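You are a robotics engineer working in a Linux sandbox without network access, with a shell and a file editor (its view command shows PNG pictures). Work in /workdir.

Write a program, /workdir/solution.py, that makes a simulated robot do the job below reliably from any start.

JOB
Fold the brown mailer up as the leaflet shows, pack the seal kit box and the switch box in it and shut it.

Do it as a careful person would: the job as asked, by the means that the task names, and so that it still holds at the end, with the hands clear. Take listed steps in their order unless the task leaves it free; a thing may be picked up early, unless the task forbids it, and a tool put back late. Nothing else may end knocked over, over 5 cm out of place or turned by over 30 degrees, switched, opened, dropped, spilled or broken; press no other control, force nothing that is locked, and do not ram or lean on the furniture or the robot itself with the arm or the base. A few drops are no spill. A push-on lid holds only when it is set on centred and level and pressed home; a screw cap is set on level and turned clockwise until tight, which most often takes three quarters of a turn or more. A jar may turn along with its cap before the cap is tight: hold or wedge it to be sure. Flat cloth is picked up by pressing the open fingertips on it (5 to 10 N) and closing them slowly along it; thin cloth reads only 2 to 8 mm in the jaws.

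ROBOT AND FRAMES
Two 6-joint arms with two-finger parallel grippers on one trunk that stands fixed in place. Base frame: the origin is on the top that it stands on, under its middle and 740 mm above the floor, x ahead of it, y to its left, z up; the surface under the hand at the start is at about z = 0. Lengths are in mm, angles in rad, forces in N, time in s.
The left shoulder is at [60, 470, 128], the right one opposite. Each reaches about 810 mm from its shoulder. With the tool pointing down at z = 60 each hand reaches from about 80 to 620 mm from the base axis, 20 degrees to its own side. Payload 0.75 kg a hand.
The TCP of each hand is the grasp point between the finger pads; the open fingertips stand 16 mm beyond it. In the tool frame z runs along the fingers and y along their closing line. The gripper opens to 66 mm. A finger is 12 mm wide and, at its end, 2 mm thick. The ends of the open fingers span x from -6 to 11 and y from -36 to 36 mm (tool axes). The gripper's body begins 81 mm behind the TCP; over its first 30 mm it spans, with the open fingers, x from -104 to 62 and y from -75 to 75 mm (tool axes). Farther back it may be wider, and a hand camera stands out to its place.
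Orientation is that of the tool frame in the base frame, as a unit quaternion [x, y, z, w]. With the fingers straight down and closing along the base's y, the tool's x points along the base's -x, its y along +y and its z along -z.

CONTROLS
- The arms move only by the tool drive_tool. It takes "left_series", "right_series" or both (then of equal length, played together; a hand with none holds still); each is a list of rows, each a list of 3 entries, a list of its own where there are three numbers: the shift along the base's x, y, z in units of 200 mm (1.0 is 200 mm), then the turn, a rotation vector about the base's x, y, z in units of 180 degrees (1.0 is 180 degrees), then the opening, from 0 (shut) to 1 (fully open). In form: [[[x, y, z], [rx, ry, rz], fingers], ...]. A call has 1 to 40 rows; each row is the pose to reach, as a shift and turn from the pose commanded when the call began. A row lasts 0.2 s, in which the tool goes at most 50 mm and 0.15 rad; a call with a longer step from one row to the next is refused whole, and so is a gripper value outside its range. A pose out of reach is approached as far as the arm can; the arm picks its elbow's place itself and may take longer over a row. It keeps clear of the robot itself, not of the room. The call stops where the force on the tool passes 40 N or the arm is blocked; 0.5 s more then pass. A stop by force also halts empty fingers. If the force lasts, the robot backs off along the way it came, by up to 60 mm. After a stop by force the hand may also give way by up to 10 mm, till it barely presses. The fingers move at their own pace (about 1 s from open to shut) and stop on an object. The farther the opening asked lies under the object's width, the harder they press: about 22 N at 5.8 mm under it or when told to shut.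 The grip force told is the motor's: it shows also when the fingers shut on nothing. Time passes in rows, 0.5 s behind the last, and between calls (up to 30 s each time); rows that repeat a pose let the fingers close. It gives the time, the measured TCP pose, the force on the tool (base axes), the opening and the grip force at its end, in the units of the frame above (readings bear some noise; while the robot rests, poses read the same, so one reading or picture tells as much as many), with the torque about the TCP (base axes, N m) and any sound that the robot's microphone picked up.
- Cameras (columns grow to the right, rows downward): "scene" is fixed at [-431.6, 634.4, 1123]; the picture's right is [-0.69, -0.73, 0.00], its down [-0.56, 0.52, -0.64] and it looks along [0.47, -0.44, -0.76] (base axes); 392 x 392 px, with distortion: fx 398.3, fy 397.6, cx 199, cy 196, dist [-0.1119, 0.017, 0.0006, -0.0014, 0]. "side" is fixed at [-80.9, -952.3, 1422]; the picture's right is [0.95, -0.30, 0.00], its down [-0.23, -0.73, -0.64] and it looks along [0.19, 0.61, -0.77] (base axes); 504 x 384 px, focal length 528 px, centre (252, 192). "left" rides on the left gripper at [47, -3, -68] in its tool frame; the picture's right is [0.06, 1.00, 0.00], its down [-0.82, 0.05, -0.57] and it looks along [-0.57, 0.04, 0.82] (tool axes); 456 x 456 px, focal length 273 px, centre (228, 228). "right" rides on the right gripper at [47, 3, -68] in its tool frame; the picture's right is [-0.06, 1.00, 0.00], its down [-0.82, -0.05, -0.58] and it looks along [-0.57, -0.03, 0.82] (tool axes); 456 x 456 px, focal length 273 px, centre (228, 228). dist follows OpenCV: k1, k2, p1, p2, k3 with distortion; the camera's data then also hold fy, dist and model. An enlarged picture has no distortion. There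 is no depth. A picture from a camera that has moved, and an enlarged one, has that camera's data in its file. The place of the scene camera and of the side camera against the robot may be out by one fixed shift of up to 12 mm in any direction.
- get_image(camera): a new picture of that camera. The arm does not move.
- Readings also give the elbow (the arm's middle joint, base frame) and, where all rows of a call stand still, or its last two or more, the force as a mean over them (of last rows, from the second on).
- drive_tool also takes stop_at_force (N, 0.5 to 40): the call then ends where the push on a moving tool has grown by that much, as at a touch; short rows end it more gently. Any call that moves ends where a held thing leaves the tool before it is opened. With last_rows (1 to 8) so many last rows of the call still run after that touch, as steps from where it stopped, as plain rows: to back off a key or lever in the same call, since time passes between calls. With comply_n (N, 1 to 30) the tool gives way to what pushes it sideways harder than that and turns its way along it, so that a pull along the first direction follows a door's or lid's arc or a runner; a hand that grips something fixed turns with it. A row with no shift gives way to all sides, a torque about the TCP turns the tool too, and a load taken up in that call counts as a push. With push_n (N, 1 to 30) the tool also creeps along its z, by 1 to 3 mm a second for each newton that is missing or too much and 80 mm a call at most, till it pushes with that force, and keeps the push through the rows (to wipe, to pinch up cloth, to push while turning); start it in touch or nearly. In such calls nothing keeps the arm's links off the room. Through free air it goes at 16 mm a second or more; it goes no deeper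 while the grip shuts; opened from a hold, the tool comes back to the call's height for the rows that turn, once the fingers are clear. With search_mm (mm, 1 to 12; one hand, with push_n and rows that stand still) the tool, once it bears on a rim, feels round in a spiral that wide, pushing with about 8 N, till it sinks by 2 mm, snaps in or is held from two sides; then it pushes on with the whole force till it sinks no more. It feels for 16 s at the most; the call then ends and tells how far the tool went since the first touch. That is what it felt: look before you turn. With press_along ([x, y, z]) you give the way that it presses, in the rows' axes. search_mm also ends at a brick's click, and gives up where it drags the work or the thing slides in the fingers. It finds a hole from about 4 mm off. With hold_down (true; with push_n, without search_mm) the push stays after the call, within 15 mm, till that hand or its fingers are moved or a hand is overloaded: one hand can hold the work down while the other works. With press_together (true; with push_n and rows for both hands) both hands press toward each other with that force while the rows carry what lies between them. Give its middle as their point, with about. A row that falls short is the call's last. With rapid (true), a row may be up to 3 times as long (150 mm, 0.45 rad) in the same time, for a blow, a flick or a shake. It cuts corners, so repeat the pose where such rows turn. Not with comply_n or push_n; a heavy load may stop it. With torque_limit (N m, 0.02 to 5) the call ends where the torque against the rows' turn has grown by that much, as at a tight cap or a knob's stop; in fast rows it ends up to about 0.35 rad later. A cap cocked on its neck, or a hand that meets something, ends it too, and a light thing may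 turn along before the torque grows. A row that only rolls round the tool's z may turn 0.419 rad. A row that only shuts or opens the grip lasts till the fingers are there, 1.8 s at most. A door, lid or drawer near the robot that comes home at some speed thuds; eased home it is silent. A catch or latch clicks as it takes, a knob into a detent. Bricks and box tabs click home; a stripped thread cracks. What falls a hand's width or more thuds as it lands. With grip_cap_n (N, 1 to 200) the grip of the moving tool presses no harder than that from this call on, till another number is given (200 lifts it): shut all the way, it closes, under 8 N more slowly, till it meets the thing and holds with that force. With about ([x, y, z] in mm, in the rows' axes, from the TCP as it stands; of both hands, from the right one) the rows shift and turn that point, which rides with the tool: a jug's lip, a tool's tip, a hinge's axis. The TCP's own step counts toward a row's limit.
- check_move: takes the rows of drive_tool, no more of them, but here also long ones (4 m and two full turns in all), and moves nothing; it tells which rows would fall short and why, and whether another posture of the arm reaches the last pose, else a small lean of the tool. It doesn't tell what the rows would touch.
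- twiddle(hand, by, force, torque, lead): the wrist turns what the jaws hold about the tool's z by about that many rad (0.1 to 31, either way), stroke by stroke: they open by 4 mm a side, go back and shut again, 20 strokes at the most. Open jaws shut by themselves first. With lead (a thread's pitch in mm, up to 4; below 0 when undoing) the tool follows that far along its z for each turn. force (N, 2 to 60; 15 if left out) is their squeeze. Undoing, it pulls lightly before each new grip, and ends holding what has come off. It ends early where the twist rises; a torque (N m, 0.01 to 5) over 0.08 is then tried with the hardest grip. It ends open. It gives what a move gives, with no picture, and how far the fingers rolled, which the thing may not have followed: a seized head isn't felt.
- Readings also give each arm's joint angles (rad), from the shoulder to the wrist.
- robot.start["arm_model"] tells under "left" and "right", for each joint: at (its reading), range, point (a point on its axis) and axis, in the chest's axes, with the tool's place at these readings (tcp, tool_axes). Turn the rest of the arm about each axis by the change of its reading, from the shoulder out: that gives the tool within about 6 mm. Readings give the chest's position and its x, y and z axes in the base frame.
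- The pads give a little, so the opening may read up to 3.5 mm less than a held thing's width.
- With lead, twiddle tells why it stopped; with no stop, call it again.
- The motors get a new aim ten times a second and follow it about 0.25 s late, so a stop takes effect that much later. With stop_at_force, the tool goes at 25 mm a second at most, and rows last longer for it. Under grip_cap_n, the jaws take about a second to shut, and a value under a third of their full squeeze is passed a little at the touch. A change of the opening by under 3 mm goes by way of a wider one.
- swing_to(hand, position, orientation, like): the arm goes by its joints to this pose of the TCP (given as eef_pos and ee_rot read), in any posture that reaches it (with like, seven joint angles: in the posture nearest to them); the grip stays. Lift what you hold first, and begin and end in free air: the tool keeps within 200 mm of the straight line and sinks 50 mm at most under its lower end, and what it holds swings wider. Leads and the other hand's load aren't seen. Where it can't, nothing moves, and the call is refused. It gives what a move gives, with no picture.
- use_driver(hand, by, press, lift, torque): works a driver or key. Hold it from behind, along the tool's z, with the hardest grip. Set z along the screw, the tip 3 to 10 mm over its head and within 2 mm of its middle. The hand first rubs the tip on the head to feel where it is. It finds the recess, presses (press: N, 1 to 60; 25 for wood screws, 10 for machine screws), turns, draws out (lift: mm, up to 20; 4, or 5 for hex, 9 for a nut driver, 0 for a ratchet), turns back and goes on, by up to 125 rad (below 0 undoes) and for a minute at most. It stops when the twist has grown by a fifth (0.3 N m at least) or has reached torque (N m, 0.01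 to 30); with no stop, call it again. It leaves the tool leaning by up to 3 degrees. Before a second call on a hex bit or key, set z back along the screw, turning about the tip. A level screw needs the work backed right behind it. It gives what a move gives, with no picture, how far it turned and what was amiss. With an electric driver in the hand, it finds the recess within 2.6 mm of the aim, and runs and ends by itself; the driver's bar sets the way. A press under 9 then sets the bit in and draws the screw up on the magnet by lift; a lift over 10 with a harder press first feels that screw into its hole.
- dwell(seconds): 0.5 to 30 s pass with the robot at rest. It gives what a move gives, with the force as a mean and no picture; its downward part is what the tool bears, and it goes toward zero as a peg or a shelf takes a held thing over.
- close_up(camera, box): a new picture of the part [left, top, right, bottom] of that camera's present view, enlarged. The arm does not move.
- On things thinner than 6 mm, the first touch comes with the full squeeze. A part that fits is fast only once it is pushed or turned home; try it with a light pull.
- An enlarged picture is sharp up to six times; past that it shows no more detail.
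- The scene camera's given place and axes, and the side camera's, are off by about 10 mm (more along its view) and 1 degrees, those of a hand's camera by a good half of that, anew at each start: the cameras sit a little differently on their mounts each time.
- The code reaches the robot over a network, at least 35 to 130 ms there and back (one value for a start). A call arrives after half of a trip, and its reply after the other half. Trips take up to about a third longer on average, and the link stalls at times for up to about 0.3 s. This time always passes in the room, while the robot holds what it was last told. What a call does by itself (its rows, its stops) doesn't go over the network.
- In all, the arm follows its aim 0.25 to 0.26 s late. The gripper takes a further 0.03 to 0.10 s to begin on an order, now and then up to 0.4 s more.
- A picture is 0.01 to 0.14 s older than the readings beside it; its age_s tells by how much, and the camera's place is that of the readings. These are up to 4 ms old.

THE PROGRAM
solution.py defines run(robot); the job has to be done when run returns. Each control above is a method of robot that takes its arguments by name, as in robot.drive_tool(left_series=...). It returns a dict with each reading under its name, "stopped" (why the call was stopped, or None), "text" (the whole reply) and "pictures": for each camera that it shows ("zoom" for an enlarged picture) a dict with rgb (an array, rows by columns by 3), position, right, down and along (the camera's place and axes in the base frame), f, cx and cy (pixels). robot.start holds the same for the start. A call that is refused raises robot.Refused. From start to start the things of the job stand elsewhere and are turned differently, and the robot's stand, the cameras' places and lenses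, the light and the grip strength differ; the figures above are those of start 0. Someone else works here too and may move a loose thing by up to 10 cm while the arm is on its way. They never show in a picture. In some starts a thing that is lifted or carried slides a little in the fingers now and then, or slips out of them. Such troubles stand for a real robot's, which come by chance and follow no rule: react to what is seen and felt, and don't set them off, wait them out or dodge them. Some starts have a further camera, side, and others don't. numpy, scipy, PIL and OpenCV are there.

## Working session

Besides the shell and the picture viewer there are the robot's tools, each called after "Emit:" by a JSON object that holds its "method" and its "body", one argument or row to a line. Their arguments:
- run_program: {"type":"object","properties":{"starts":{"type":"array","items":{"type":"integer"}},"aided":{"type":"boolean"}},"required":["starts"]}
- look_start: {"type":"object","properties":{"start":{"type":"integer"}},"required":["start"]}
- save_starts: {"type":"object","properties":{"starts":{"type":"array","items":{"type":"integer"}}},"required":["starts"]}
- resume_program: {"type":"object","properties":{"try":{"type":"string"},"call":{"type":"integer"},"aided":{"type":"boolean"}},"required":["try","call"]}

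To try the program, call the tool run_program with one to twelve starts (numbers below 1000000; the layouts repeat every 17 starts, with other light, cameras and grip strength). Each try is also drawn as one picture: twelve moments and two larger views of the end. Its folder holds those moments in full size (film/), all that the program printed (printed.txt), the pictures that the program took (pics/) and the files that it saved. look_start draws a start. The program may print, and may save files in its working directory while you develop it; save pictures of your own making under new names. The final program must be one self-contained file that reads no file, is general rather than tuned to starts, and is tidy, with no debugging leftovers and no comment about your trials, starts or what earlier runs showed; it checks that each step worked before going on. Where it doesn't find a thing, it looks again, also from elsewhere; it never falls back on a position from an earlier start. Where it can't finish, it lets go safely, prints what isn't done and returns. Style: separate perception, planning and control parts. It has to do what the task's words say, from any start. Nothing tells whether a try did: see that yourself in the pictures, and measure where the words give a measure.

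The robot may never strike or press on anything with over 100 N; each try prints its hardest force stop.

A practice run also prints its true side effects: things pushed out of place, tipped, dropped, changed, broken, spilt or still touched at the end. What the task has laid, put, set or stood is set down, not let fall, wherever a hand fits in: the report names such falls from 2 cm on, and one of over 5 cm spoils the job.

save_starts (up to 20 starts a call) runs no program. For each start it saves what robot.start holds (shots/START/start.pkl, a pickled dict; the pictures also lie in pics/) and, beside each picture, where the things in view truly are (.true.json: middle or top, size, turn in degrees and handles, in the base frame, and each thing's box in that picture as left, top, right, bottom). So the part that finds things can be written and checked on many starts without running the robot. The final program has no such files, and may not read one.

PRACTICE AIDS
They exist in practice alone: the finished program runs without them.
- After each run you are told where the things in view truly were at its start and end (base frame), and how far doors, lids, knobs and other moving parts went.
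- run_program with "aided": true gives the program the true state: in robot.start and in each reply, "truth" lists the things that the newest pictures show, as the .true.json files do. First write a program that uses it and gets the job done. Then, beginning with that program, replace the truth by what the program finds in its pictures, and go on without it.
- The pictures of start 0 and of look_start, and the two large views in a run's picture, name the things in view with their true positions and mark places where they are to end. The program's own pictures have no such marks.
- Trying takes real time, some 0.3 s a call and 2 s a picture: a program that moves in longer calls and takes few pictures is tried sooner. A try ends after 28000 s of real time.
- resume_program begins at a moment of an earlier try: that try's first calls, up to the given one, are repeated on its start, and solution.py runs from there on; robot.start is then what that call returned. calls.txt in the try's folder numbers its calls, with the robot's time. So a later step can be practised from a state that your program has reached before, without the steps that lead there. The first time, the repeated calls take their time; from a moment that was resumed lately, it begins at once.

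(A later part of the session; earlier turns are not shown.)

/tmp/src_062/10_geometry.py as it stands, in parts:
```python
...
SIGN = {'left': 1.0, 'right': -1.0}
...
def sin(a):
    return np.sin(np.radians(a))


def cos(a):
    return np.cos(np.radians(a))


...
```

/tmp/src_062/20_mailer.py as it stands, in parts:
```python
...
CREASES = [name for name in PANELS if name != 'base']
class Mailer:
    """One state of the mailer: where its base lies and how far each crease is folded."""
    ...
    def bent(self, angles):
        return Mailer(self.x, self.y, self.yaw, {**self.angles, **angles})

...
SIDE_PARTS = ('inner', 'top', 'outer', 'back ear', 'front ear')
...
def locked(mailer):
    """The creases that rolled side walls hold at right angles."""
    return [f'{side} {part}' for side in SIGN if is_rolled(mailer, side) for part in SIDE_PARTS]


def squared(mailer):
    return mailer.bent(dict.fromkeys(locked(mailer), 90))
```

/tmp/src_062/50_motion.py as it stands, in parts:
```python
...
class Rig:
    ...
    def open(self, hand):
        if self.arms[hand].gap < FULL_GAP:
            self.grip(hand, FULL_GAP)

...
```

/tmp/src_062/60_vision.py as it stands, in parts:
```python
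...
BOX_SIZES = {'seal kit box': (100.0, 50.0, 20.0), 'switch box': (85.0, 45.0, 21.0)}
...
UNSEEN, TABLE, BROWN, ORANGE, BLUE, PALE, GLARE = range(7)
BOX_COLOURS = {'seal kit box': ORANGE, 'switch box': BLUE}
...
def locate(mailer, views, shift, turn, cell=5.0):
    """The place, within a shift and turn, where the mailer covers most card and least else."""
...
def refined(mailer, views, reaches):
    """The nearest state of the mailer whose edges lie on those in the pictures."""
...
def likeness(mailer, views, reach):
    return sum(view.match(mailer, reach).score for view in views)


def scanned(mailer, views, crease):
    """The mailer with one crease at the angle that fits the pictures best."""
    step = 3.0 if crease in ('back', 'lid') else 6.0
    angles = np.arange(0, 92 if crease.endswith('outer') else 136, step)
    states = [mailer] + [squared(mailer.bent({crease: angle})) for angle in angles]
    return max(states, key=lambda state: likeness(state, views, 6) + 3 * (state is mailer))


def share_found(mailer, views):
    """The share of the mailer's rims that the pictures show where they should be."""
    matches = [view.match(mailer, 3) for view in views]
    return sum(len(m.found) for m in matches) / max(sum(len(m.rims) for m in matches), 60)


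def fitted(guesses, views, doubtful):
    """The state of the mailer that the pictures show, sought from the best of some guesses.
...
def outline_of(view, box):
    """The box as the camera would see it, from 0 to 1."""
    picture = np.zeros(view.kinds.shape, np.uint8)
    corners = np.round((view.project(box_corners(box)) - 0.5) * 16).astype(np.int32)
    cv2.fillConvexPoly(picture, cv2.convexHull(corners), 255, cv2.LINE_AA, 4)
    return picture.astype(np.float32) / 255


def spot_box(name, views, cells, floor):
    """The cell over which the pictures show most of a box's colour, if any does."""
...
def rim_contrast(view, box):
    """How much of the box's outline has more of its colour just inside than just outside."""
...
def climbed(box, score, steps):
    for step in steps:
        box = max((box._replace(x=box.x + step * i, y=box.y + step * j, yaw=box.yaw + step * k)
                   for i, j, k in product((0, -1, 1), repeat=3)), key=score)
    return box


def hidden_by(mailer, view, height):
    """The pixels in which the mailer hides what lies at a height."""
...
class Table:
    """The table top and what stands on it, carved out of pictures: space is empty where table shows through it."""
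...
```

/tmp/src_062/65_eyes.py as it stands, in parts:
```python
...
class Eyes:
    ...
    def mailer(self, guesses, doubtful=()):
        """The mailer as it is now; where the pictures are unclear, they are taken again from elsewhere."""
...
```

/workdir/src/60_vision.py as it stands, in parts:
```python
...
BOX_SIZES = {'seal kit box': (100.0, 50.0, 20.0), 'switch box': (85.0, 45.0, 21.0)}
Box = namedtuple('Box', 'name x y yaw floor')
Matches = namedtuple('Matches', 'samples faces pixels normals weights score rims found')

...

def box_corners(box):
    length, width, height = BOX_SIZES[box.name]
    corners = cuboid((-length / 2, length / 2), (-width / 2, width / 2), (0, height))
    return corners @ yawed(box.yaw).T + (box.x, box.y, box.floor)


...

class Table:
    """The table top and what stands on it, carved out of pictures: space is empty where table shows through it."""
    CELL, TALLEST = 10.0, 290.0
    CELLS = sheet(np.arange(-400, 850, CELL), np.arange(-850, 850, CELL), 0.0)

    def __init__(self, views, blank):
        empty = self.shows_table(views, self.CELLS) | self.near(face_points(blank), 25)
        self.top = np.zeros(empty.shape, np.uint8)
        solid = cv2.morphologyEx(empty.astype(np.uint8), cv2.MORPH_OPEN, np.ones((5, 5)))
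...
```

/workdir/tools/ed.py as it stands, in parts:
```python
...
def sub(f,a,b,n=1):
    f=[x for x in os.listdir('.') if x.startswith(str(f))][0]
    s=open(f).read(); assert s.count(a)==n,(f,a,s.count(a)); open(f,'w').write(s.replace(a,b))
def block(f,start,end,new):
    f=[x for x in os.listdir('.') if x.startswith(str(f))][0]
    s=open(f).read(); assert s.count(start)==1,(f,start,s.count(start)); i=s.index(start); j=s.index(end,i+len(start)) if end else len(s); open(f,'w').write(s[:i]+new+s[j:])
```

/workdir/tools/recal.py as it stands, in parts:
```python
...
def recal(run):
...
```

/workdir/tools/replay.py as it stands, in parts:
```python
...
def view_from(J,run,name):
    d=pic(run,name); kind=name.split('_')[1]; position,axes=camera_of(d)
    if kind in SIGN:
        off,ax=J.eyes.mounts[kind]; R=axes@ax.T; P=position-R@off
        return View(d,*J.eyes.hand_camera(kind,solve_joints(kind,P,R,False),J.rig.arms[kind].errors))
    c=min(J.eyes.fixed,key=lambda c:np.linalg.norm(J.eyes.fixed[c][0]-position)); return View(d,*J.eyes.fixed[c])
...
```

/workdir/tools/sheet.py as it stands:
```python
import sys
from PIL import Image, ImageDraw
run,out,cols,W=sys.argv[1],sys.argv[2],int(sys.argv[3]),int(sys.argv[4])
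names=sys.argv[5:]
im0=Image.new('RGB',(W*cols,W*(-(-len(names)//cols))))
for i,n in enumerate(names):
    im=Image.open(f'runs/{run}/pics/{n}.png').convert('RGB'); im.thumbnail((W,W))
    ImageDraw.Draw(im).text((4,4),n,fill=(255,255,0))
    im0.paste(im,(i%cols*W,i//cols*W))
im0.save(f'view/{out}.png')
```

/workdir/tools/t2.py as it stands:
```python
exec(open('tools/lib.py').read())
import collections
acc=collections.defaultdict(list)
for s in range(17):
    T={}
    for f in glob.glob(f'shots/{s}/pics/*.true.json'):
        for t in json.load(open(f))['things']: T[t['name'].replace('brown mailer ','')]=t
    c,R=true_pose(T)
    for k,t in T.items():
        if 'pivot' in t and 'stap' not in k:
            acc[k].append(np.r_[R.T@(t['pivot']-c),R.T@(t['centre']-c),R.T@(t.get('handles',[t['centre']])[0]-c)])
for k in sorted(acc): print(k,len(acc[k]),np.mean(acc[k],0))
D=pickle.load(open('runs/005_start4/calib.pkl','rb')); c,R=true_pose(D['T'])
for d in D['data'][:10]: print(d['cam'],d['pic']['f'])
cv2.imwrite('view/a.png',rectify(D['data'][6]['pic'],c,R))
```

```bash
cd /workdir; cat /tmp/t2.py; echo ------; cat /tmp/t.py; echo -----; cat tools/recal.py; echo ----; cat tools/looks.py; echo ----; cat tools/boxes.py; echo; ls dev2 tools
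```

```text
exec(open('/workdir/tools/recal.py').read())
run='063_start913370'; J=recal(run)
L=[l for l in looks_of(run) if int(l[0][:3])>260]
rng=np.random.default_rng(int(sys.argv[1]))
e0={h:J.rig.arms[h].errors.copy() for h in SIGN}; f0=dict(J.eyes.fixed)
V=lambda l:[view_from(J,run,n) for n in l]
def go(k,exps,doubt):
    global m
    g=[]
    for a,p in exps:
        x=(g or [m])[0].bent(a); g.insert(0,x.placed(*p) if p else x)
    v=V(L[k]); 
    m=fitted(g+[m],v,doubt); print('  ',L[k][0],brief(m),'%.0f %.2f'%(likeness(m,v,4),share_found(m,v)),flush=True)
for t in range(5):
    print(t)
    for h in SIGN: J.rig.arms[h].errors=e0[h]+rng.normal(size=18)*ARM_ERROR_SPREAD*0.015
    J.eyes.fixed={c:(p+rng.normal(size=3)*.5,a) for c,(p,a) in f0.items()}
    m=Mailer(148,8,16,{'left back ear':30})
    go(2,[({'back':25,'left back ear':20},None),({'back':85,'left back ear':0},WORK_PLACE)],['back','left back ear','right back ear'])
    go(3,[({'right front ear':22},None)],['right front ear'])
    go(4,[({'front':25,'right front ear':20},None),({'front':85,'right front ear':0},WORK_PLACE)],['front','left front ear','right front ear'])
------
exec(open('/workdir/tools/recal.py').read())
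run='063_start913370'; J=recal(run)
L=[l for l in looks_of(run) if int(l[0][:3])>260]
V=lambda l:[view_from(J,run,n) for n in l]
m=J.mailer
def go(k,exps,doubt,verbose=False):
    global m
    g=[]
    for a,p in exps:
        x=(g or [m])[0].bent(a); g.insert(0,x.placed(*p) if p else x)
    v=V(L[k]); 
    if verbose:
      for x in g+[m]:
        r=fitted([x],v,doubt); print('     ',brief(r),'%.0f %.2f'%(likeness(r,v,4),share_found(r,v)))
    m=fitted(g+[m],v,doubt); print(L[k][0],brief(m),'%.0f %.2f'%(likeness(m,v,4),share_found(m,v)))
go(0,[({},(130,0,17))],[])
go(1,[({'left back ear':22},None)],['left back ear'])
go(2,[({'back':25,'left back ear':20},None),({'back':85,'left back ear':0},WORK_PLACE)],['back','left back ear','right back ear'])
go(3,[({'right front ear':22},None)],['right front ear'])
go(4,[({'front':25,'right front ear':20},None),({'front':85,'right front ear':0},WORK_PLACE)],['front','left front ear','right front ear'],True)
v=V(L[4])
for a in range(0,136,6):
    s=m.bent({'left front ear':a}); print(a,[int(likeness(s,[x],6)) for x in v],int(likeness(s,v,6)))
go(5,[({'left back ear':78},None)],['left back ear'])
go(6,[({'right back ear':78},None)],['right back ear'])
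go(7,[({'right front ear':78},None)],['right front ear'])
v=V(L[7])
for a in range(0,136,12):
    s=m.bent({'left front ear':a}); print(a,[int(likeness(s,[x],6)) for x in v],int(likeness(s,v,6)))
-----
# J=recal(run): the job with the calibration that an unaided run had, made again from its pictures (cached)
exec(open('/workdir/tools/replay.py').read())
def names_of(run): return sorted((os.path.basename(f)[:-4] for f in glob.glob('/workdir/runs/%s/pics/*.png'%run)),key=lambda n:int(n.split('_')[0]))
def recal(run):
    class R: pass
    R.start=pickle.load(open('/workdir/shots/%s/start.pkl'%run.split('start')[1],'rb'))
    J=Job(R); cache='/tmp/st/cal_%s.pkl'%run
    if os.path.exists(cache):
        e,J.eyes.fixed,J.mailer,J.planner.table=pickle.load(open(cache,'rb'))
        for h in SIGN: J.rig.arms[h].errors=e[h]
        return J
    names=[n for n in names_of(run) if int(n.split('_')[0])>0]; E=J.eyes; Q={}
    def hand_view(hand):
        assert names[0].endswith(hand),(names[0],hand)
        d=pic(run,names.pop(0)); position,axes=camera_of(d); off,ax=E.mounts[hand]; Rr=axes@ax.T
        Q[hand]=solve_joints(hand,position-Rr@off,Rr,False)
        return View(d,*E.hand_camera(hand,Q[hand],J.rig.arms[hand].errors))
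    def fixed_view(name,points=None):
        assert names[0].endswith('zoom'); return View(pic(run,names.pop(0)),*E.fixed[name])
    def postures(hand,blank,count):
        n=0
        while names[n].endswith(hand): n+=1
        return range(n)
    E.hand_view,E.fixed_view,E.calibration_postures=hand_view,fixed_view,postures
    J.rig.joints=lambda h:Q[h]; J.rig.open=J.rig.rise=J.rig.travel_to=lambda *a:None
    J.mailer,_=E.calibrate(0)
    pickle.dump(({h:a.errors for h,a in J.rig.arms.items()},E.fixed,J.mailer,J.planner.table),open(cache,'wb'))
    return recal(run)
----
# refit saved looks with the current src: python tools/looks.py 'runs/050_start4[346]'
import sys,glob,pickle
exec(open('/workdir/tools/st.py').read())
from multiprocessing import Pool
def err(m,t):
    e={SHORT[n]:(round(m[n]),round(t[n])) for n in CREASES if abs(m[n]-t[n])>(13 if n[-3:] in('top','ner','ear') else 6)}
    if np.hypot(m.x-t.x,m.y-t.y)>9 or abs(wrapped(m.yaw-t.yaw))>2: e['pos']=(round(m.x-t.x),round(m.y-t.y),round(m.yaw-t.yaw))
    return e
def one(f):
    d=pickle.load(open(f,'rb')); V=views_of(d); t=Mailer(*d['truth']); old=Mailer(*d['fit'])
    D=d['doubtful']; D=['front']+D if len(D)==2 and 'inner' in D[1] else D
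    m=fitted([Mailer(*g) for g in d['guesses']],V,D)
    return f,err(old,t),err(m,t),share_found(old,V),share_found(m,V)
fs=sorted(sum([glob.glob('/workdir/'+p+'/look_*.pkl') for p in sys.argv[1:]],[]))
with Pool(2) as P: R=P.map(one,fs,1)
for f,a,b,s0,s1 in R:
    if a or b or s1<.7: print(f[14:],'old',a,'new',b,'%.2f'%s1)
print(len(R),'looks; shares',np.percentile([r[4] for r in R],[0,5,50]).round(2).tolist())
----
# refit saved box pictures with fit_box of src; lists errors (mailer-frame offset removed roughly)
exec(open('/workdir/tools/st.py').read())
BROWNVOTE=float(os.environ.get('BV',-0.2))
from multiprocessing import Pool
def one(f):
    d=pickle.load(open(f,'rb')); t=d['truth']
    if not t: return None
    D=os.path.dirname(f); n=int(f[-7:-4]); S=sorted(glob.glob(D+'/state_*.pkl')); S=[x for x in S if int(x[-7:-4])<=n] or S[:1]
    m=Mailer(*pickle.load(open(S[-1],'rb'))['mailer'])
    b=fit_box(Box(*d['guess']),views_of(d)[0],m)
    return (f.split('runs/')[1],d['guess'][0],d['guess'][4],None if b is None else (b.x-t['centre'][0],b.y-t['centre'][1],wrapped(b.yaw-t['yaw'],180)))
F=sorted(sum([glob.glob('/workdir/runs/%s*/box_*.pkl'%r) for r in sys.argv[2:]],[]))
with Pool(2) as p: R=[r for r in p.map(one,F) if r]
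pickle.dump(R,open('/tmp/boxes_%s.pkl'%sys.argv[1],'wb'))
for r in R:
    if r[3] is None or np.hypot(*r[3][:2])>11 or abs(r[3][2])>4: print(r[0],r[1][:4],'%.0f'%r[2],r[3] and np.round(r[3],0))
print(len(R))

dev2:
dbg.py
harness.py
trueeyes.py
x1.py
x2.py
x3.py
x4.py
x5.py
x6.py

tools:
boxes.py
brace.py
dry.py
dry2.py
dryall.sh
ed.py
kfit.py
kinds.py
layouts.py
ld.py
lg.sh
lib.py
looks.py
mk.sh
mk2.sh
mont.py
opt.py
ov.sh
pl.py
pnp.py
recal.py
replay.py
sheet.py
show.py
st.py
summ.py
t1.py
t10.py
t11.py
t12.py
t13.py
t14.py
t15.py
t16.py
t17.py
t18.py
t19.py
t2.py
t20.py
t21.py
t22.py
t3.py
t4.py
t5.py
t6.py
t7.py
t8.py
t9.py
tab.py
tr.sh
vz.py
```

```bash
cd /workdir; cat tools/ed.py; cat tools/replay.py; cat tools/st.py; cat dev2/harness.py; cat tools/mk2.sh; cat dev2/x5.py dev2/x6.py
```

```text
import os; os.chdir('/workdir/src')
def sub(f,a,b,n=1):
    f=[x for x in os.listdir('.') if x.startswith(str(f))][0]
    s=open(f).read(); assert s.count(a)==n,(f,a,s.count(a)); open(f,'w').write(s.replace(a,b))
def block(f,start,end,new):
    f=[x for x in os.listdir('.') if x.startswith(str(f))][0]
    s=open(f).read(); assert s.count(start)==1,(f,start,s.count(start)); i=s.index(start); j=s.index(end,i+len(start)) if end else len(s); open(f,'w').write(s[:i]+new+s[j:])
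# views of an unaided run, with the calibration of a logged run of the same start
exec(open('/workdir/tools/st.py').read())
import json
from PIL import Image
def pic(run,name):
    d=json.load(open('/workdir/runs/%s/pics/%s.json'%(run,name))); d['rgb']=np.array(Image.open('/workdir/runs/%s/pics/%s.png'%(run,name)).convert('RGB')); return d
def view_from(J,run,name):
    d=pic(run,name); kind=name.split('_')[1]; position,axes=camera_of(d)
    if kind in SIGN:
        off,ax=J.eyes.mounts[kind]; R=axes@ax.T; P=position-R@off
        return View(d,*J.eyes.hand_camera(kind,solve_joints(kind,P,R,False),J.rig.arms[kind].errors))
    c=min(J.eyes.fixed,key=lambda c:np.linalg.norm(J.eyes.fixed[c][0]-position)); return View(d,*J.eyes.fixed[c])
def looks_of(run):
    names=sorted(os.path.basename(f)[:-4] for f in glob.glob('/workdir/runs/%s/pics/*.png'%run)); out=[]
    for i,n in enumerate(names[:-2]):
        if n.endswith('left') and names[i+1].endswith('right') and names[i+2].endswith('zoom'):
            k=i+3+(i+3<len(names) and int(names[i+3][:3])==int(names[i+2][:3])+1); out.append(names[i:k])
    return out
def drawn(m,V):
    out=[]
    for v in V:
        im=v.picture['rgb'].copy(); s=2; im=cv2.resize(im,None,fx=s,fy=s)
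        for n,p in PANELS.items():
            pts=v.project(np.array([m.point(n,*c) for c in p.outline]))*s
            cv2.polylines(im,[np.round(pts).astype(np.int32)],True,(255,0,0) if n.startswith('right') else (0,0,255),1)
        out.append(im)
    return out
# offline: J=load('049_start26',456) gives the job at that state with a kinematic fake robot; ALL[0]=n prints the n best options of each plan
import sys,os,glob
src=''.join(open(f).read() for f in sorted(glob.glob('/workdir/src/*.py')))+open('/workdir/dev2/harness.py').read()
exec(src); os.makedirs('/tmp/st',exist_ok=True); os.chdir('/tmp/st')
import builtins; log=print=builtins.print
_d=open('/workdir/tools/dry2.py').read(); exec(_d[_d.index('class Fake'):_d.index('R_=Fake()')])
sys.path.insert(0,'/workdir/tools'); from mont import mont as _mont
ALL=[0]; _choose=Planner.choose
def _all(s,options,path_of,touched=(),beside_other=False):
    options=list(options); rows=[]
    if ALL[0]:
        for o in options:
            for f in (False,True):
                W=s.margins(o[0],path_of(*o),f,touched,s.other_arm(o[0]) if beside_other else None); rows.append((s.soft_least(W),o,f,W))
        for m,o,f,W in sorted(rows,key=lambda r:-r[0])[:ALL[0]]: print('    %.0f'%m,str(o).replace('np.float64','')[:110],'flip' if f else '',{k:int(v) for k,v in sorted(W.items(),key=lambda t:t[1]) if v<12})
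    return _choose(s,options,path_of,touched,beside_other)
Planner.choose=_all
def load(run,call):
    global spy,spy_eyes
    spy=lambda:None; spy_eyes=lambda R:None
    d=pickle.load(open('/workdir/runs/%s/state_%03d.pkl'%(run,call),'rb'))
    F=Fake.__new__(Fake); F.start=dict(d['reading'],dry=True,truth=[]); F.q={h:np.array(F.start[h+'_joint angles'])[[0,1,3,4,5,6]] for h in SIGN}; F.gap={h:66. for h in SIGN}; F.t=0; F.frames={}
    J,R=resumed(F,run,call); F.job=J; J.fake=F; J.T=d['T']
    Eyes.has_moved=lambda s,m:False; Eyes.hand_view=lambda s,h:None
    return J
def views_of(d):
    return [View(dict(rgb=cv2.imdecode(v['png'],1),f=v['f'],cx=v['c'][0],cy=v['c'][1]),v['position'],v['axes']) for v in d['views']]
def tried(f,*a):
    try: f(*a)
    except Mishap as e: print('MISHAP',e)

# ---- practice harness
import pickle,os,time,sys
np.set_printoptions(precision=1,suppress=True,linewidth=200)
TRUTH_NAME={'back':'back wall','front':'front wall','lid':'lid','tuck':'tuck flap'}
for _n in SIGN: TRUTH_NAME.update({_n+' wing':_n+' lid wing',_n+' back ear':_n+' back ear',_n+' front ear':_n+' front ear',_n+' outer':_n+' outer wall',_n+' top':_n+' wall top',_n+' inner':_n+' inner wall'})
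SHORT={n:''.join(w[0] for w in n.split()) if ' ' in n else n[:2] for n in CREASES}
def log(*a):
    with open('log.txt','a') as f: f.write(' '.join(map(str,a))+'\n')
def things(r):
    t=r.get('truth') or []
    if isinstance(t,dict): t=t['things']
    return {x['name'].replace('brown mailer ',''):x for x in t}
def brief(m,ref=None): return 'M(%.0f,%.0f,%.0f) '%(m.x,m.y,m.yaw)+' '.join('%s=%.0f'%(SHORT[n],m[n]) for n in CREASES if (abs(m[n])>2 if ref is None else abs(m[n]-ref[n])>1.5))
class Proxy:
    """counts calls, keeps the newest truth"""
    def __init__(s,robot): s.robot=robot; s.n=0; s.start=robot.start; s.Refused=robot.Refused; s.T={}; s.note(robot.start); s.dry=bool(robot.start.get('dry')); s.shown=None
    def note(s,r):
        T=things(r); s.T.update(T); s.fresh=set(T)
    def __getattr__(s,k):
        f=getattr(s.robot,k)
        def call(**kw):
            s.n+=1
            r=f(**kw); s.note(r); return r
        return call
    def truth(s):
        T=s.T; t=T['brown mailer']; A={n:T[k]['now'] for n,k in TRUTH_NAME.items() if k in T}; yaw=t['yaw']+90
        m=Mailer(*t['centre'][:2],yaw,A); a=[];b=[]
        for n,(u,v) in CENTRE.items():
            k=TRUTH_NAME.get(n,'brown mailer')
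            if k in s.fresh and t['tilt']<1.5: a.append(Mailer(0,0,0,A).point(n,u,v)[:2]); b.append(T[k]['centre'][:2])
        if len(a)>5:
            a=np.array(a); b=np.array(b,float); a0=a-a.mean(0); b0=b-b.mean(0); th=np.arctan2((a0[:,0]*b0[:,1]-a0[:,1]*b0[:,0]).sum(),(a0*b0).sum())
            c=b.mean(0)-rot_z(th)[:2,:2]@a.mean(0)
            if abs(wrapped(np.degrees(th)-yaw))<1: m=m.placed(*c,np.degrees(th))
        return m
CENTRE={'base':(0,0),'back':(95.5,0),'lid':(189.6,0),'tuck':(279.7,0),'front':(-95,0)}
for _n,_s in SIGN.items(): CENTRE.update({_n+' outer':(0,132.4*_s),_n+' top':(0,169.9*_s),_n+' inner':(0,206.5*_s),_n+' wing':(189.6,112.5*_s),_n+' back ear':(94.2,122.6*_s),_n+' front ear':(-94.2,122.6*_s)})
def spy():
    call=Rig.call
    def logged(s,control,hands=(),loose=False,**kw):
        why=''
        try: call(s,control,hands,loose,**kw)
        except Refusal as e: s.robot.n-=1; why=' MISHAP %s %s %s'%(e,np.round(s.joints(hands[0]),2).tolist() if hands else '',np.round(kw.get('like',0),2).tolist()); raise
        except Mishap as e: why=' MISHAP %s'%e; raise
        finally:
            r=s.reading; R=s.robot; txt=''
            for h in hands:
                a=s.arms[h]; P,Q=a.pose(s.joints(h)); P0,Q0=a.pose(a.q)
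                txt+=' %s e%.0f/%.0f F%s g%.1f/%.0f'%(h[0],np.linalg.norm(P-P0),np.degrees(np.linalg.norm(rotvec(Q.T@Q0))),str(np.round(r[h+'_wrist_force']).astype(int)).replace('  ',' '),r[h+'_finger_gap'],r[h+'_grip_force'])
            if 'brown mailer' in R.T and not R.dry:
                m=R.truth(); t=R.T['brown mailer']; txt+=' '+brief(m,R.shown)+(' tilt%d z%d'%(t['tilt'],t['centre'][2]) if t['tilt']>1.5 or t['centre'][2]>3 else ''); R.shown=m
            ex=[l for l in r['text'].split('\n') if l and not l.startswith(('left_','right_','chest','time','stops so')) and 'joints allow' not in l]
            log('%d %.0fs %s%s%s%s'%(R.n,r['time'],control[:2],txt,why,' NOTE %s'%str(ex)[:200] if ex else ''))
    Rig.call=logged
    choose=Planner.choose
    def chosen(s,options,path_of,touched=(),beside_other=False):
        t=time.process_time(); p=choose(s,options,path_of,touched,beside_other)
        if sys._getframe(2).f_code.co_name=='starting_place': return p
        W=s.margins(p.hand,path_of(*p.option),p.flipped,touched,s.other_arm(p.hand) if beside_other else None)
        log('  plan',str([o if not isinstance(o,list) else [np.round(b[1:4]).tolist() for b in o] for o in p.option]).replace('np.float64','')[:130],'flip' if p.flipped else '','%.0f'%p.margin,{k:int(v) for k,v in sorted(W.items(),key=lambda t:t[1]) if v<15},'%.1fs'%(time.process_time()-t)); return p
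    Planner.choose=chosen
def which():
    return int(os.environ['DRY']) if 'DRY' in os.environ else int(os.getcwd().split('start')[-1])
def diff(m,t,tol=3.5): return 'd(%.1f,%.1f,%.1f) '%(m.x-t.x,m.y-t.y,wrapped(m.yaw-t.yaw))+' '.join('%s=%.0f/%.0f'%(SHORT[n],m[n],t[n]) for n in CREASES if abs(m[n]-t[n])>tol)
print=log
_vinit=View.__init__
def _keep(s,picture,position,axes):
    _vinit(s,picture,position,axes); s.picture=picture
View.__init__=_keep
def pack_views(views): return [dict(png=cv2.imencode('.png',v.picture['rgb'])[1],f=v.f,c=v.centre,position=v.position,axes=v.axes) for v in views]
def state(m): return (m.x,m.y,m.yaw,m.angles)
def snap(s,m,half=170,at=(0,0,50)):
    if not s.rig.robot.dry:
        for c in s.fixed: s.fixed_view(c,m.at(*at)+cuboid((-half*.6,half*.6),(-half*.6,half*.6),(-40,40)))
Eyes.snap=snap
def spy_eyes(R):
    global fitted
    fit=fitted
    def fitted(guesses,views,doubtful):
        t=time.process_time(); m=fit(guesses,views,doubtful); T=R.truth() if R.T else m
        log('  look',brief(m),'|',diff(m,T),'share %.2f %.1fs'%(share_found(m,views),time.process_time()-t))
        pickle.dump(dict(views=pack_views(views),guesses=[state(g) for g in guesses],doubtful=list(doubtful),truth=state(T),fit=state(m)),open('look_%03d.pkl'%R.n,'wb')); return m
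    cal=Eyes.calibrate
    def calibrate(s,attempt):
        t=time.process_time(); m,views=cal(s,attempt); T=R.truth() if R.T else m
        log('  calibrated',brief(m),'|',diff(m,T),list(s.fixed),'%.0fs'%(time.process_time()-t),[np.degrees(a.errors[:6]).round(1) for a in s.rig.arms.values()])
        pickle.dump(dict(views=pack_views(views),blank=state(m),truth=state(T),T=R.T,errors={h:a.errors for h,a in s.rig.arms.items()}),open('calib.pkl','wb')); return m,views
    Eyes.calibrate=calibrate
    global fit_box
    fb=fit_box
    def fit_box(guess,view,mailer):
        b=fb(guess,view,mailer); t=R.T.get(guess.name)
        log('  box',guess.name,b and '(%.0f,%.0f,%.0f)'%b[1:4],t and b and 'd(%.1f,%.1f,%.1f)'%(b.x-t['centre'][0],b.y-t['centre'][1],wrapped(b.yaw-t['yaw'],180)) or t and t['centre'])
        pickle.dump(dict(views=pack_views([view]),guess=tuple(guess),truth=t),open('box_%03d.pkl'%R.n,'wb')); return b
    global is_elsewhere
    ie=is_elsewhere
    def is_elsewhere(m,views):
        r=ie(m,views)
        if r: log('  ELSEWHERE',brief(m)); pickle.dump(dict(views=pack_views(views),guess=state(m)),open('else_%03d.pkl'%R.n,'wb'))
        return r
class Enough(Exception): pass
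def spy_steps(R,until=None):
    att=Job.attempt
    def attempt(s,step):
        if until and until in step.name: raise Enough
        log('#### %s at call %d'%(step.name,R.n)); keep(s,R); att(s,step)
    Job.attempt=attempt
def dry_eyes(R):
    Eyes.has_moved=lambda s,m:False; Eyes.hand_view=lambda s,h:None; Eyes.fixed_view=lambda s,n,p=None:None
    global fitted,share_found,fit_box,spot_box
    fitted=lambda g,v,d:g[0]; share_found=lambda m,v:1; fit_box=lambda g,v,m:g
    def spot_box(name,views,cells,floor):
        t=R.T[name]; return TB[0].boxes.get(name) or Box(name,*t['centre'][:2],t['yaw'],0.)
    TB=[]
    def calibrate(s,attempt):
        m=R.truth(); s.survey(0); t=Table.__new__(Table); t.top=(t.CELLS[...,0]>-45).astype(np.uint8); t.heights=np.zeros(t.top.shape); t.boxes={}; L=R.T.get('mailer leaflet')
        if L:
            d=(t.CELLS-L['centre'])@yawed(L['yaw']); t.heights=np.where((abs(d[...,0])<210)&(abs(d[...,1])<97),np.minimum(265,(d[...,1]+100)*2.6),0)
        t.update(); s.planner.table=t; TB.append(t)
        for h in SIGN:
            for q in s.calibration_postures(h,m,14): s.rig.travel_to(h,q,None)
            s.rig.rise(h,.1)
        return m,[]
    Eyes.calibrate=calibrate
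def keep(J,R):
    if R.dry: return
    t=J.planner.table
    pickle.dump(dict(arms={h:dict(vars(a)) for h,a in J.rig.arms.items()},eyes={k:v for k,v in vars(J.eyes).items() if k in('whole','fixed','mounts')},mailer=state(J.mailer),table=(t.top,t.heights,{k:tuple(b) for k,b in t.boxes.items()}),reading={k:v for k,v in J.rig.reading.items() if k!='pictures'},T=R.T),open('state_%03d.pkl'%R.n,'wb'))
def resumed(robot,run,call):
    '''the job as it stood at that call of that try'''
    spy(); d=pickle.load(open('/workdir/runs/%s/state_%03d.pkl'%(run,call),'rb')); R=Proxy(robot); R.n=call; R.T={**d['T'],**R.T}
    R.start=d['reading']; J=Job.__new__(Job); J.rig=Rig(R); J.planner=J.rig.planner; J.guesses=[]; J.cramped=False; J.mailer=Mailer(*d['mailer'])
    for h,a in J.rig.arms.items():
        vars(a).update(d['arms'][h])
        if isinstance(a.commanded,tuple): a.commanded=solve_joints(h,*a.commanded,a.q[4]<0)
    J.eyes=Eyes.__new__(Eyes); vars(J.eyes).update(d['eyes'],rig=J.rig,planner=J.planner)
    t=J.planner.table=Table.__new__(Table); t.top,t.heights,b=d['table']; t.boxes={k:Box(*v) for k,v in b.items()}; t.update()
    spy_eyes(R); return J,R
def guarded(f):
    try: f(); log('DONE')
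    except Enough: log('ENOUGH')
    except (Mishap,Unfinished) as e: log('FAILED',e)
    except Exception:
        import traceback; log('CRASH',traceback.format_exc())
def go_on(robot,run,call,until=None):
    J,R=resumed(robot,run,call); spy_steps(R,until); guarded(J.work); return J,R
def staged(robot,until=None):
    spy(); R=Proxy(robot); J=Job(R)
    if R.dry: robot.job=J; dry_eyes(R)
    spy_eyes(R) if not R.dry else None
    spy_steps(R,until)
    guarded(lambda:(J.get_ready(),J.work()))
#!/bin/bash
cd /workdir; cat src/*.py dev2/harness.py "$@" > solution.py
def run(robot):
    staged(robot,'packing')
def run(robot):
    global V,TRIES; TRIES=1
    V=dict(fk=[(88,90),(88,135)])
    J,R=resumed(robot,'035_start4',352)
    def f():
        J.look()
        w=J.rig.wait
        J.rig.wait=lambda s:w(150)
        J.fold_ear('right','front')
        J.eyes.snap(J.mailer)
        for k in range(4):
            w(30); J.eyes.snap(J.mailer); J.rig.call('dwell',seconds=.5); log({k:v['now'] for k,v in R.T.items() if 'ear' in k or k.endswith('t wall') or k=='back wall'})
    guarded(f)
```

```bash
cd /workdir; export OMP_NUM_THREADS=1; cat > /tmp/e1.py <<'EOF'
exec(open('/workdir/tools/ed.py').read())
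block(60,'def scanned(','def share_found','''def scanned(mailer, views, crease, inertia):
    """The mailer with one crease at the angle that fits the pictures best, if that gains more than the inertia."""
    step = 3.0 if crease in ('back', 'lid') else 6.0
    angles = np.arange(0, 92 if crease.endswith('outer') else 136, step)
    states = [mailer] + [squared(mailer.bent({crease: angle})) for angle in angles]
    return max(states, key=lambda state: likeness(state, views, 6) + inertia * (state is mailer))


''')
block(60,'def fitted(','def is_elsewhere','''def fitted(guesses, views, doubtful):
    """The state of the mailer that the pictures show, sought from the best of some guesses.

    Creases that are nearly flat, or locked by a rolled wall, are taken to be just so unless seen otherwise.
    """
    def rescanned(state, creases, inertia=3):
        for crease in creases:
            if crease.endswith('outer') or crease not in locked(state):
                state = scanned(state, views, crease, 3 if crease in doubtful else inertia)
        return squared(refined(state, views, (6, 4, 3, 3)))

    def improved(state, creases, turn=33):
        state = squared(state.bent({name: 0 for name in CREASES if abs(state[name]) < 8}))
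        return rescanned(squared(refined(locate(state, views, 120 + turn // 2, turn), views, (10, 6))), creases)

    def fit(state):
        return likeness(state, views, 4)

    best = max((improved(guess, doubtful) for guess in guesses), key=fit)
    if share_found(best, views) < 0.68:
        best = max(best, *(improved(guess, doubtful, 180) for guess in guesses), key=fit)
    for _ in range(2):
        if share_found(best, views) < 0.68:
            best = max(best, improved(best, CREASES), key=fit)
    return max(best, rescanned(best, CREASES, 25), key=fit)


''')
EOF
python /tmp/e1.py; time python /tmp/t2.py 1
```

```text
0
   331_left M(289,0,-0) ba=84 tu=3 lo=2 li=-3 rbe=-6 552 0.80
   366_left M(291,10,-2) ba=81 li=-4 rbe=-6 rfe=19 369 0.72
   391_left M(287,4,0) ba=78 fr=84 li=-3 rbe=-6 rfe=2 700 0.78
1
   331_left M(289,-0,-0) ba=84 tu=3 lo=2 li=-4 rw=2 rbe=-5 549 0.80
   366_left M(292,10,-2) ba=81 li=-2 lo=2 li=-4 rbe=-6 rfe=20 347 0.71
   391_left M(287,4,0) ba=77 fr=84 lbe=2 li=-2 rbe=-5 rfe=2 703 0.79
2
   331_left M(289,0,-0) ba=84 li=-2 rbe=-4 544 0.79
   366_left M(292,10,-2) ba=81 lo=2 li=-3 rbe=-5 rfe=20 380 0.72
   391_left M(287,4,0) ba=75 li=2 fr=84 lw=2 lbe=4 rw=3 rbe=-2 rfe=3 689 0.79
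3
   331_left M(289,1,0) ba=83 tu=2 lbe=2 lfe=2 rw=2 rbe=-5 546 0.80
   366_left M(291,11,-2) ba=81 li=-3 rbe=-6 rfe=20 382 0.73
   391_left M(287,4,0) ba=77 fr=84 lbe=3 rbe=-5 rfe=3 706 0.80
4
   331_left M(289,0,-0) ba=83 lbe=2 rbe=-4 550 0.79
   366_left M(292,11,-2) ba=81 rbe=-5 rfe=20 338 0.70
   391_left M(287,4,0) ba=75 fr=84 lbe=4 rw=2 rbe=-3 rfe=3 703 0.80
real	2m7.577s
user	2m7.017s
sys	0m0.268s
```

```bash
cd /workdir; export OMP_NUM_THREADS=1; (time python tools/looks.py 'runs/05*') > /tmp/looks_new.txt 2>&1 &
sleep 5; ls runs/063_start702881/pics | tail -80 | grep png | tr '\n' ' '; cat runs/063_start702881/printed.txt; python tools/sheet.py 063_start702881 onend 3 456 779_right 782_right 795_right 817_right 837_right 840_right
```

```text
748_left.png 752_right.png 753_zoom.png 754_zoom.png 757_right.png 760_right.png 770_left.png 774_right.png 775_zoom.png 776_zoom.png 779_right.png 782_right.png 787_left.png 790_right.png 791_zoom.png 792_zoom.png 795_right.png 802_left.png 804_right.png 805_zoom.png 806_zoom.png 810_left.png 812_right.png 813_zoom.png 814_zoom.png 817_right.png 822_left.png 824_right.png 825_zoom.png 826_zoom.png 830_left.png 832_right.png 833_zoom.png 834_zoom.png 837_right.png 840_right.png 846_left.png 849_right.png 850_zoom.png 851_zoom.png the tabs of the left wall did not click
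packing the switch box: stopped in row 8 (right hand): the held thing left the tool; the commanded pose is now the measured one
packing the switch box: stopped in row 10 (right hand): the held thing left the tool; the commanded pose is now the measured one
packing the switch box: the switch box has moved
packing the switch box: the switch box has moved
Given up: packing the switch box keeps failing. Not done: packing the switch box, folding the left wing in, folding the right wing in, folding the tuck in, shutting the lid.
```

View /workdir/view/onend.png

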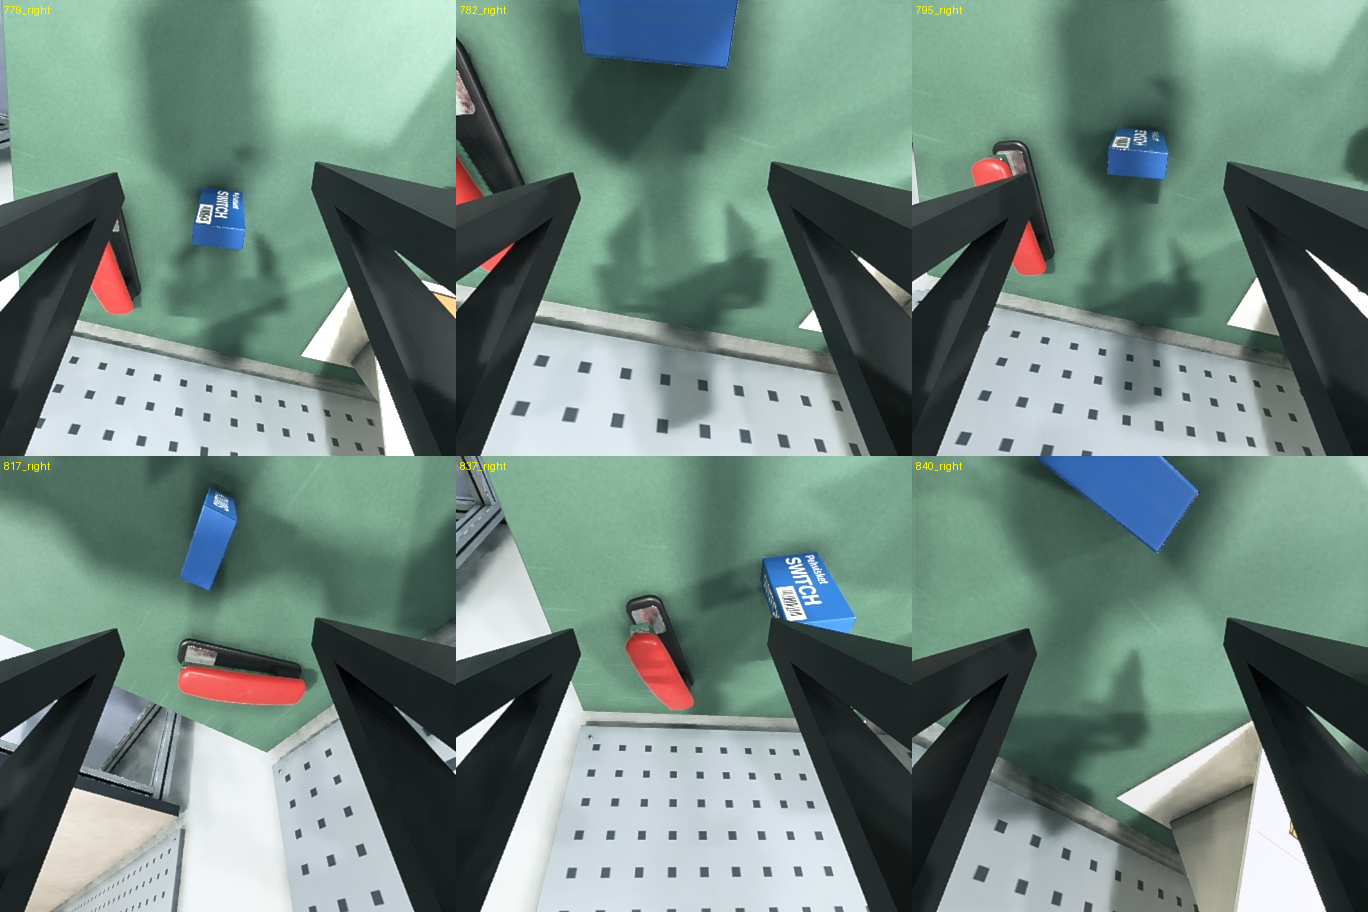

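```bash
cd /workdir; ls runs/063_start702881 | head -20; ls runs | tail -5; for f in runs/063_start702881/*.txt runs/063_start702881/*.json; do echo == $f; wc $f; done; tail -5 runs/063_start702881/calls.txt | cut -c1-200; cat src/30_arm.py | sed -n 85,138p
```

```text
calls.txt
film
film.png
pics
printed.txt
solution.py
063_start468213
063_start5021
063_start702881
063_start77303
063_start913370
== runs/063_start702881/calls.txt
  792  3168 16867 runs/063_start702881/calls.txt
== runs/063_start702881/printed.txt
  6 106 569 runs/063_start702881/printed.txt
== runs/063_start702881/*.json
788 1182.1 s swing_to
789 1183.2 s dwell
790 1183.3 s get_image
791 1183.4 s close_up
792 1183.5 s close_up
    """
    GIVE = 1 / np.array([130.0, 490.0, 600.0, 42.0, 100.0, 20.0])
    SAG = np.radians([0, 0.21, 0.118, 0.4, 0.35, 0])
    STICK = np.radians([0.2, 0.6, 0.3, 0.2, 0.28, 0.28])
    STICK_PER_LOAD = np.radians([0, 0.082, 0.08, 0, 0, 0])

    def __init__(self, hand):
        self.hand = hand
        self.errors = np.zeros(18)
        self.foot = shoulder(hand) * (1, 1, 0)
        self.q = np.zeros(6)
        self.heading = np.zeros(6)
        self.bias = np.zeros(6)
        self.push = np.zeros(3)
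        self.gap = FULL_GAP
        self.commanded = None

    def pose(self, q, errors=None):
        e = self.errors if errors is None else errors
        P, R = linkage(self.hand, q + e[:6])[:2]
        tilt = rotation(e[12:15])
        return self.foot + tilt @ (P - self.foot) + e[15:18], tilt @ R

    def joints(self, P, R, flipped):
        e = self.errors
        tilt = rotation(e[12:15])
        q = solve_joints(self.hand, tilt.T @ (P - e[15:18] - self.foot) + self.foot, tilt.T @ R, flipped)
        return None if q is None else q - e[:6]

    def weight_torques(self, q):
        _, R, points, axes = linkage(self.hand, q)
        start, elbow, wrist = points[[0, 2, 3]]
        masses = [(0.79, start + (elbow - start) * 0.7, 1), (0.32, elbow + (wrist - elbow) * 0.35, 2),
                  (0.41, elbow + (wrist - elbow) * 0.84, 3), (0.115, wrist + R[:, 2] * 47, 4),
                  (0.42, wrist + R @ (-34, 0, 95), 5), (0.18, wrist + R[:, 2] * 145, 5)]
        torques = np.zeros(6)
        for mass, centre, last in masses:
            moments = np.cross((centre - points) / 1000, (0, 0, -9.81 * mass))
            torques[:last + 1] += (axes * moments).sum(1)[:last + 1]
        return torques

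    def order_for(self, q):
        """The joint command that brings the joints to q next, and makes the tip push as asked."""
        P, R, points, axes = linkage(self.hand, q + self.errors[:6])
        bias = (axes * np.cross((P + R @ TIP - points) / 1000, self.push)).sum(1) * self.GIVE
        self.heading = np.clip(self.heading + (q + bias - self.q - self.bias) / np.radians(0.08), -1, 1)
        self.q, self.bias = q, bias
        weight = self.weight_torques(q)
        return q - self.SAG * weight + self.heading * (self.STICK + self.STICK_PER_LOAD * np.abs(weight)) + bias

    def rest_at(self, q):
        self.q, self.heading, self.bias, self.push = q, np.zeros(6), np.zeros(6), np.zeros(3)
        self.commanded = self.order_for(q)
wc: 'runs/063_start702881/*.json': No such file or directory
```

```bash
cd /workdir; export OMP_NUM_THREADS=1; cp -r src /tmp/src_fix1; cat > /tmp/e2.py <<'EOF'
exec(open('/workdir/tools/ed.py').read())
sub(60,"""Box = namedtuple('Box', 'name x y yaw floor')
""","""STANCES = {'flat': (0, 1, 2), 'on its side': (0, 2, 1), 'on its end': (1, 2, 0)}
Box = namedtuple('Box', 'name x y yaw floor stance', defaults=['flat'])
""")
sub(60,'''def box_corners(box):
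    length, width, height = BOX_SIZES[box.name]
''','''def size_of(box):
    """The length, width and height of a box as it lies or stands."""
    return [BOX_SIZES[box.name][k] for k in STANCES[box.stance]]


def box_corners(box):
    length, width, height = size_of(box)
''')
block(60,'def fit_box(','class Table','''def box_votes(box, view, mailer):
    """How each pixel speaks for a box or against it; its colour, print and glare speak for it.

    Glare makes orange look brown, so brown hardly counts against an orange box.
    """
    colour = BOX_COLOURS[box.name]
    votes = np.array([0, -1, -0.1 if colour == ORANGE else -1, -1, -1, 0.7, 0.7], np.float32)
    votes[colour] = 1
    votes = votes[view.kinds]
    votes[hidden_by(mailer, view, box_corners(box)[:, 2].max()) & (view.kinds == BROWN)] = 0
    return votes


def fit_box(guess, views, mailer, stances=()):
    """The box near the guess whose outline best covers its colour; None if there is none.

    It is taken to stand as guessed, unless one of the other stances fits clearly better.
    """
    votes = [box_votes(guess, view, mailer) for view in views]

    def cover(box):
        return sum(float((outline_of(view, box) * vote).sum()) for view, vote in zip(views, votes))

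    def contrast(box):
        return sum(rim_contrast(view, box) for view in views)

    def placed(box):
        box = max((climbed(box._replace(yaw=yaw), cover, (12, 12, 8, 8, 4, 4)) for yaw in range(0, 180, 30)), key=cover)
        return climbed(box, cover, (4, 2, 2, 1))

    boxes = [placed(guess._replace(stance=stance)) for stance in stances or [guess.stance]]
    box = max(boxes, key=lambda box: cover(box) * (1.1 if box.stance == guess.stance else 1))
    for _ in range(2):
        box = climbed(box, contrast, (1, 0.5))
        box = max((box._replace(x=box.x + d * cos(box.yaw), y=box.y + d * sin(box.yaw)) for d in np.arange(-14, 14.1, 0.5)),
                  key=contrast)
    shown = np.concatenate([vote[(outline_of(view, box) > 0.5) & (vote != 0)] for view, vote in zip(views, votes)])
    return box if len(shown) and np.mean(shown == -1) < 0.2 and np.mean(shown == 1) > 0.08 else None


''')
EOF
python /tmp/e2.py
cat > /tmp/t3.py <<'EOF'
exec(open('/workdir/tools/recal.py').read())
run='063_start702881'; J=recal(run); m=Mailer(288,0,0,{'back':89,'front':89,**{s+' '+p:90 for s in SIGN for p in SIDE_PARTS}})
def scores(spot,views,m):
    votes=[box_votes(spot,v,m) for v in views]; out=[]
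    for st in STANCES:
        b=fit_box(spot._replace(stance=st),views,m)
        out.append((st,None) if b is None else (st,np.round(b[1:4]).tolist(),int(sum((outline_of(v,b)*w).sum() for v,w in zip(views,votes))),int(sum(rim_contrast(v,b) for v in views))))
    return out
V={n:view_from(J,run,'%d_right'%n) for n in (757,779,795,817,837)}
for ns in [(757,),(779,),(795,),(817,),(837,),(795,817),(779,817),(779,837)]:
    vs=[V[n] for n in ns]; spot=spot_box('switch box',vs,Table.CELLS,0.)
    print(ns,np.round(spot[1:3]),scores(spot,vs,m),flush=True)
EOF
python /tmp/t3.py; cat /tmp/looks_new.txt
```

```text
(757,) [ 450. -320.] [('flat', [430.0, -326.0, -1.0], 3482, 208), ('on its side', [426.0, -326.0, -17.0], 2064, 30), ('on its end', [412.0, -330.0, 156.0], 2385, 68)]
(779,) [ 490. -320.] [('flat', [492.0, -316.0, 20.0], 1768, 91), ('on its side', None), ('on its end', [462.0, -328.0, 102.0], 2741, 180)]
(795,) [ 480. -320.] [('flat', None), ('on its side', None), ('on its end', [463.0, -328.0, 102.0], 2715, 157)]
(817,) [ 470. -340.] [('flat', None), ('on its side', [466.0, -347.0, 102.0], 2233, 118), ('on its end', [463.0, -327.0, 102.0], 3499, 221)]
(837,) [ 490. -290.] [('flat', [483.0, -305.0, 49.0], 4105, 107), ('on its side', [480.0, -309.0, 66.0], 3874, 105), ('on its end', [463.0, -329.0, 102.0], 4868, 181)]
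(795, 817) [ 470. -330.] [('flat', None), ('on its side', None), ('on its end', [463.0, -328.0, 102.0], 6214, 374)]
(779, 817) [ 480. -330.] [('flat', None), ('on its side', None), ('on its end', [463.0, -328.0, 102.0], 6210, 381)]
(779, 837) [ 490. -310.] [('flat', [491.0, -316.0, 24.0], 4969, 121), ('on its side', [480.0, -309.0, 67.0], 4785, 152), ('on its end', [462.0, -329.0, 100.0], 7574, 349)]
```

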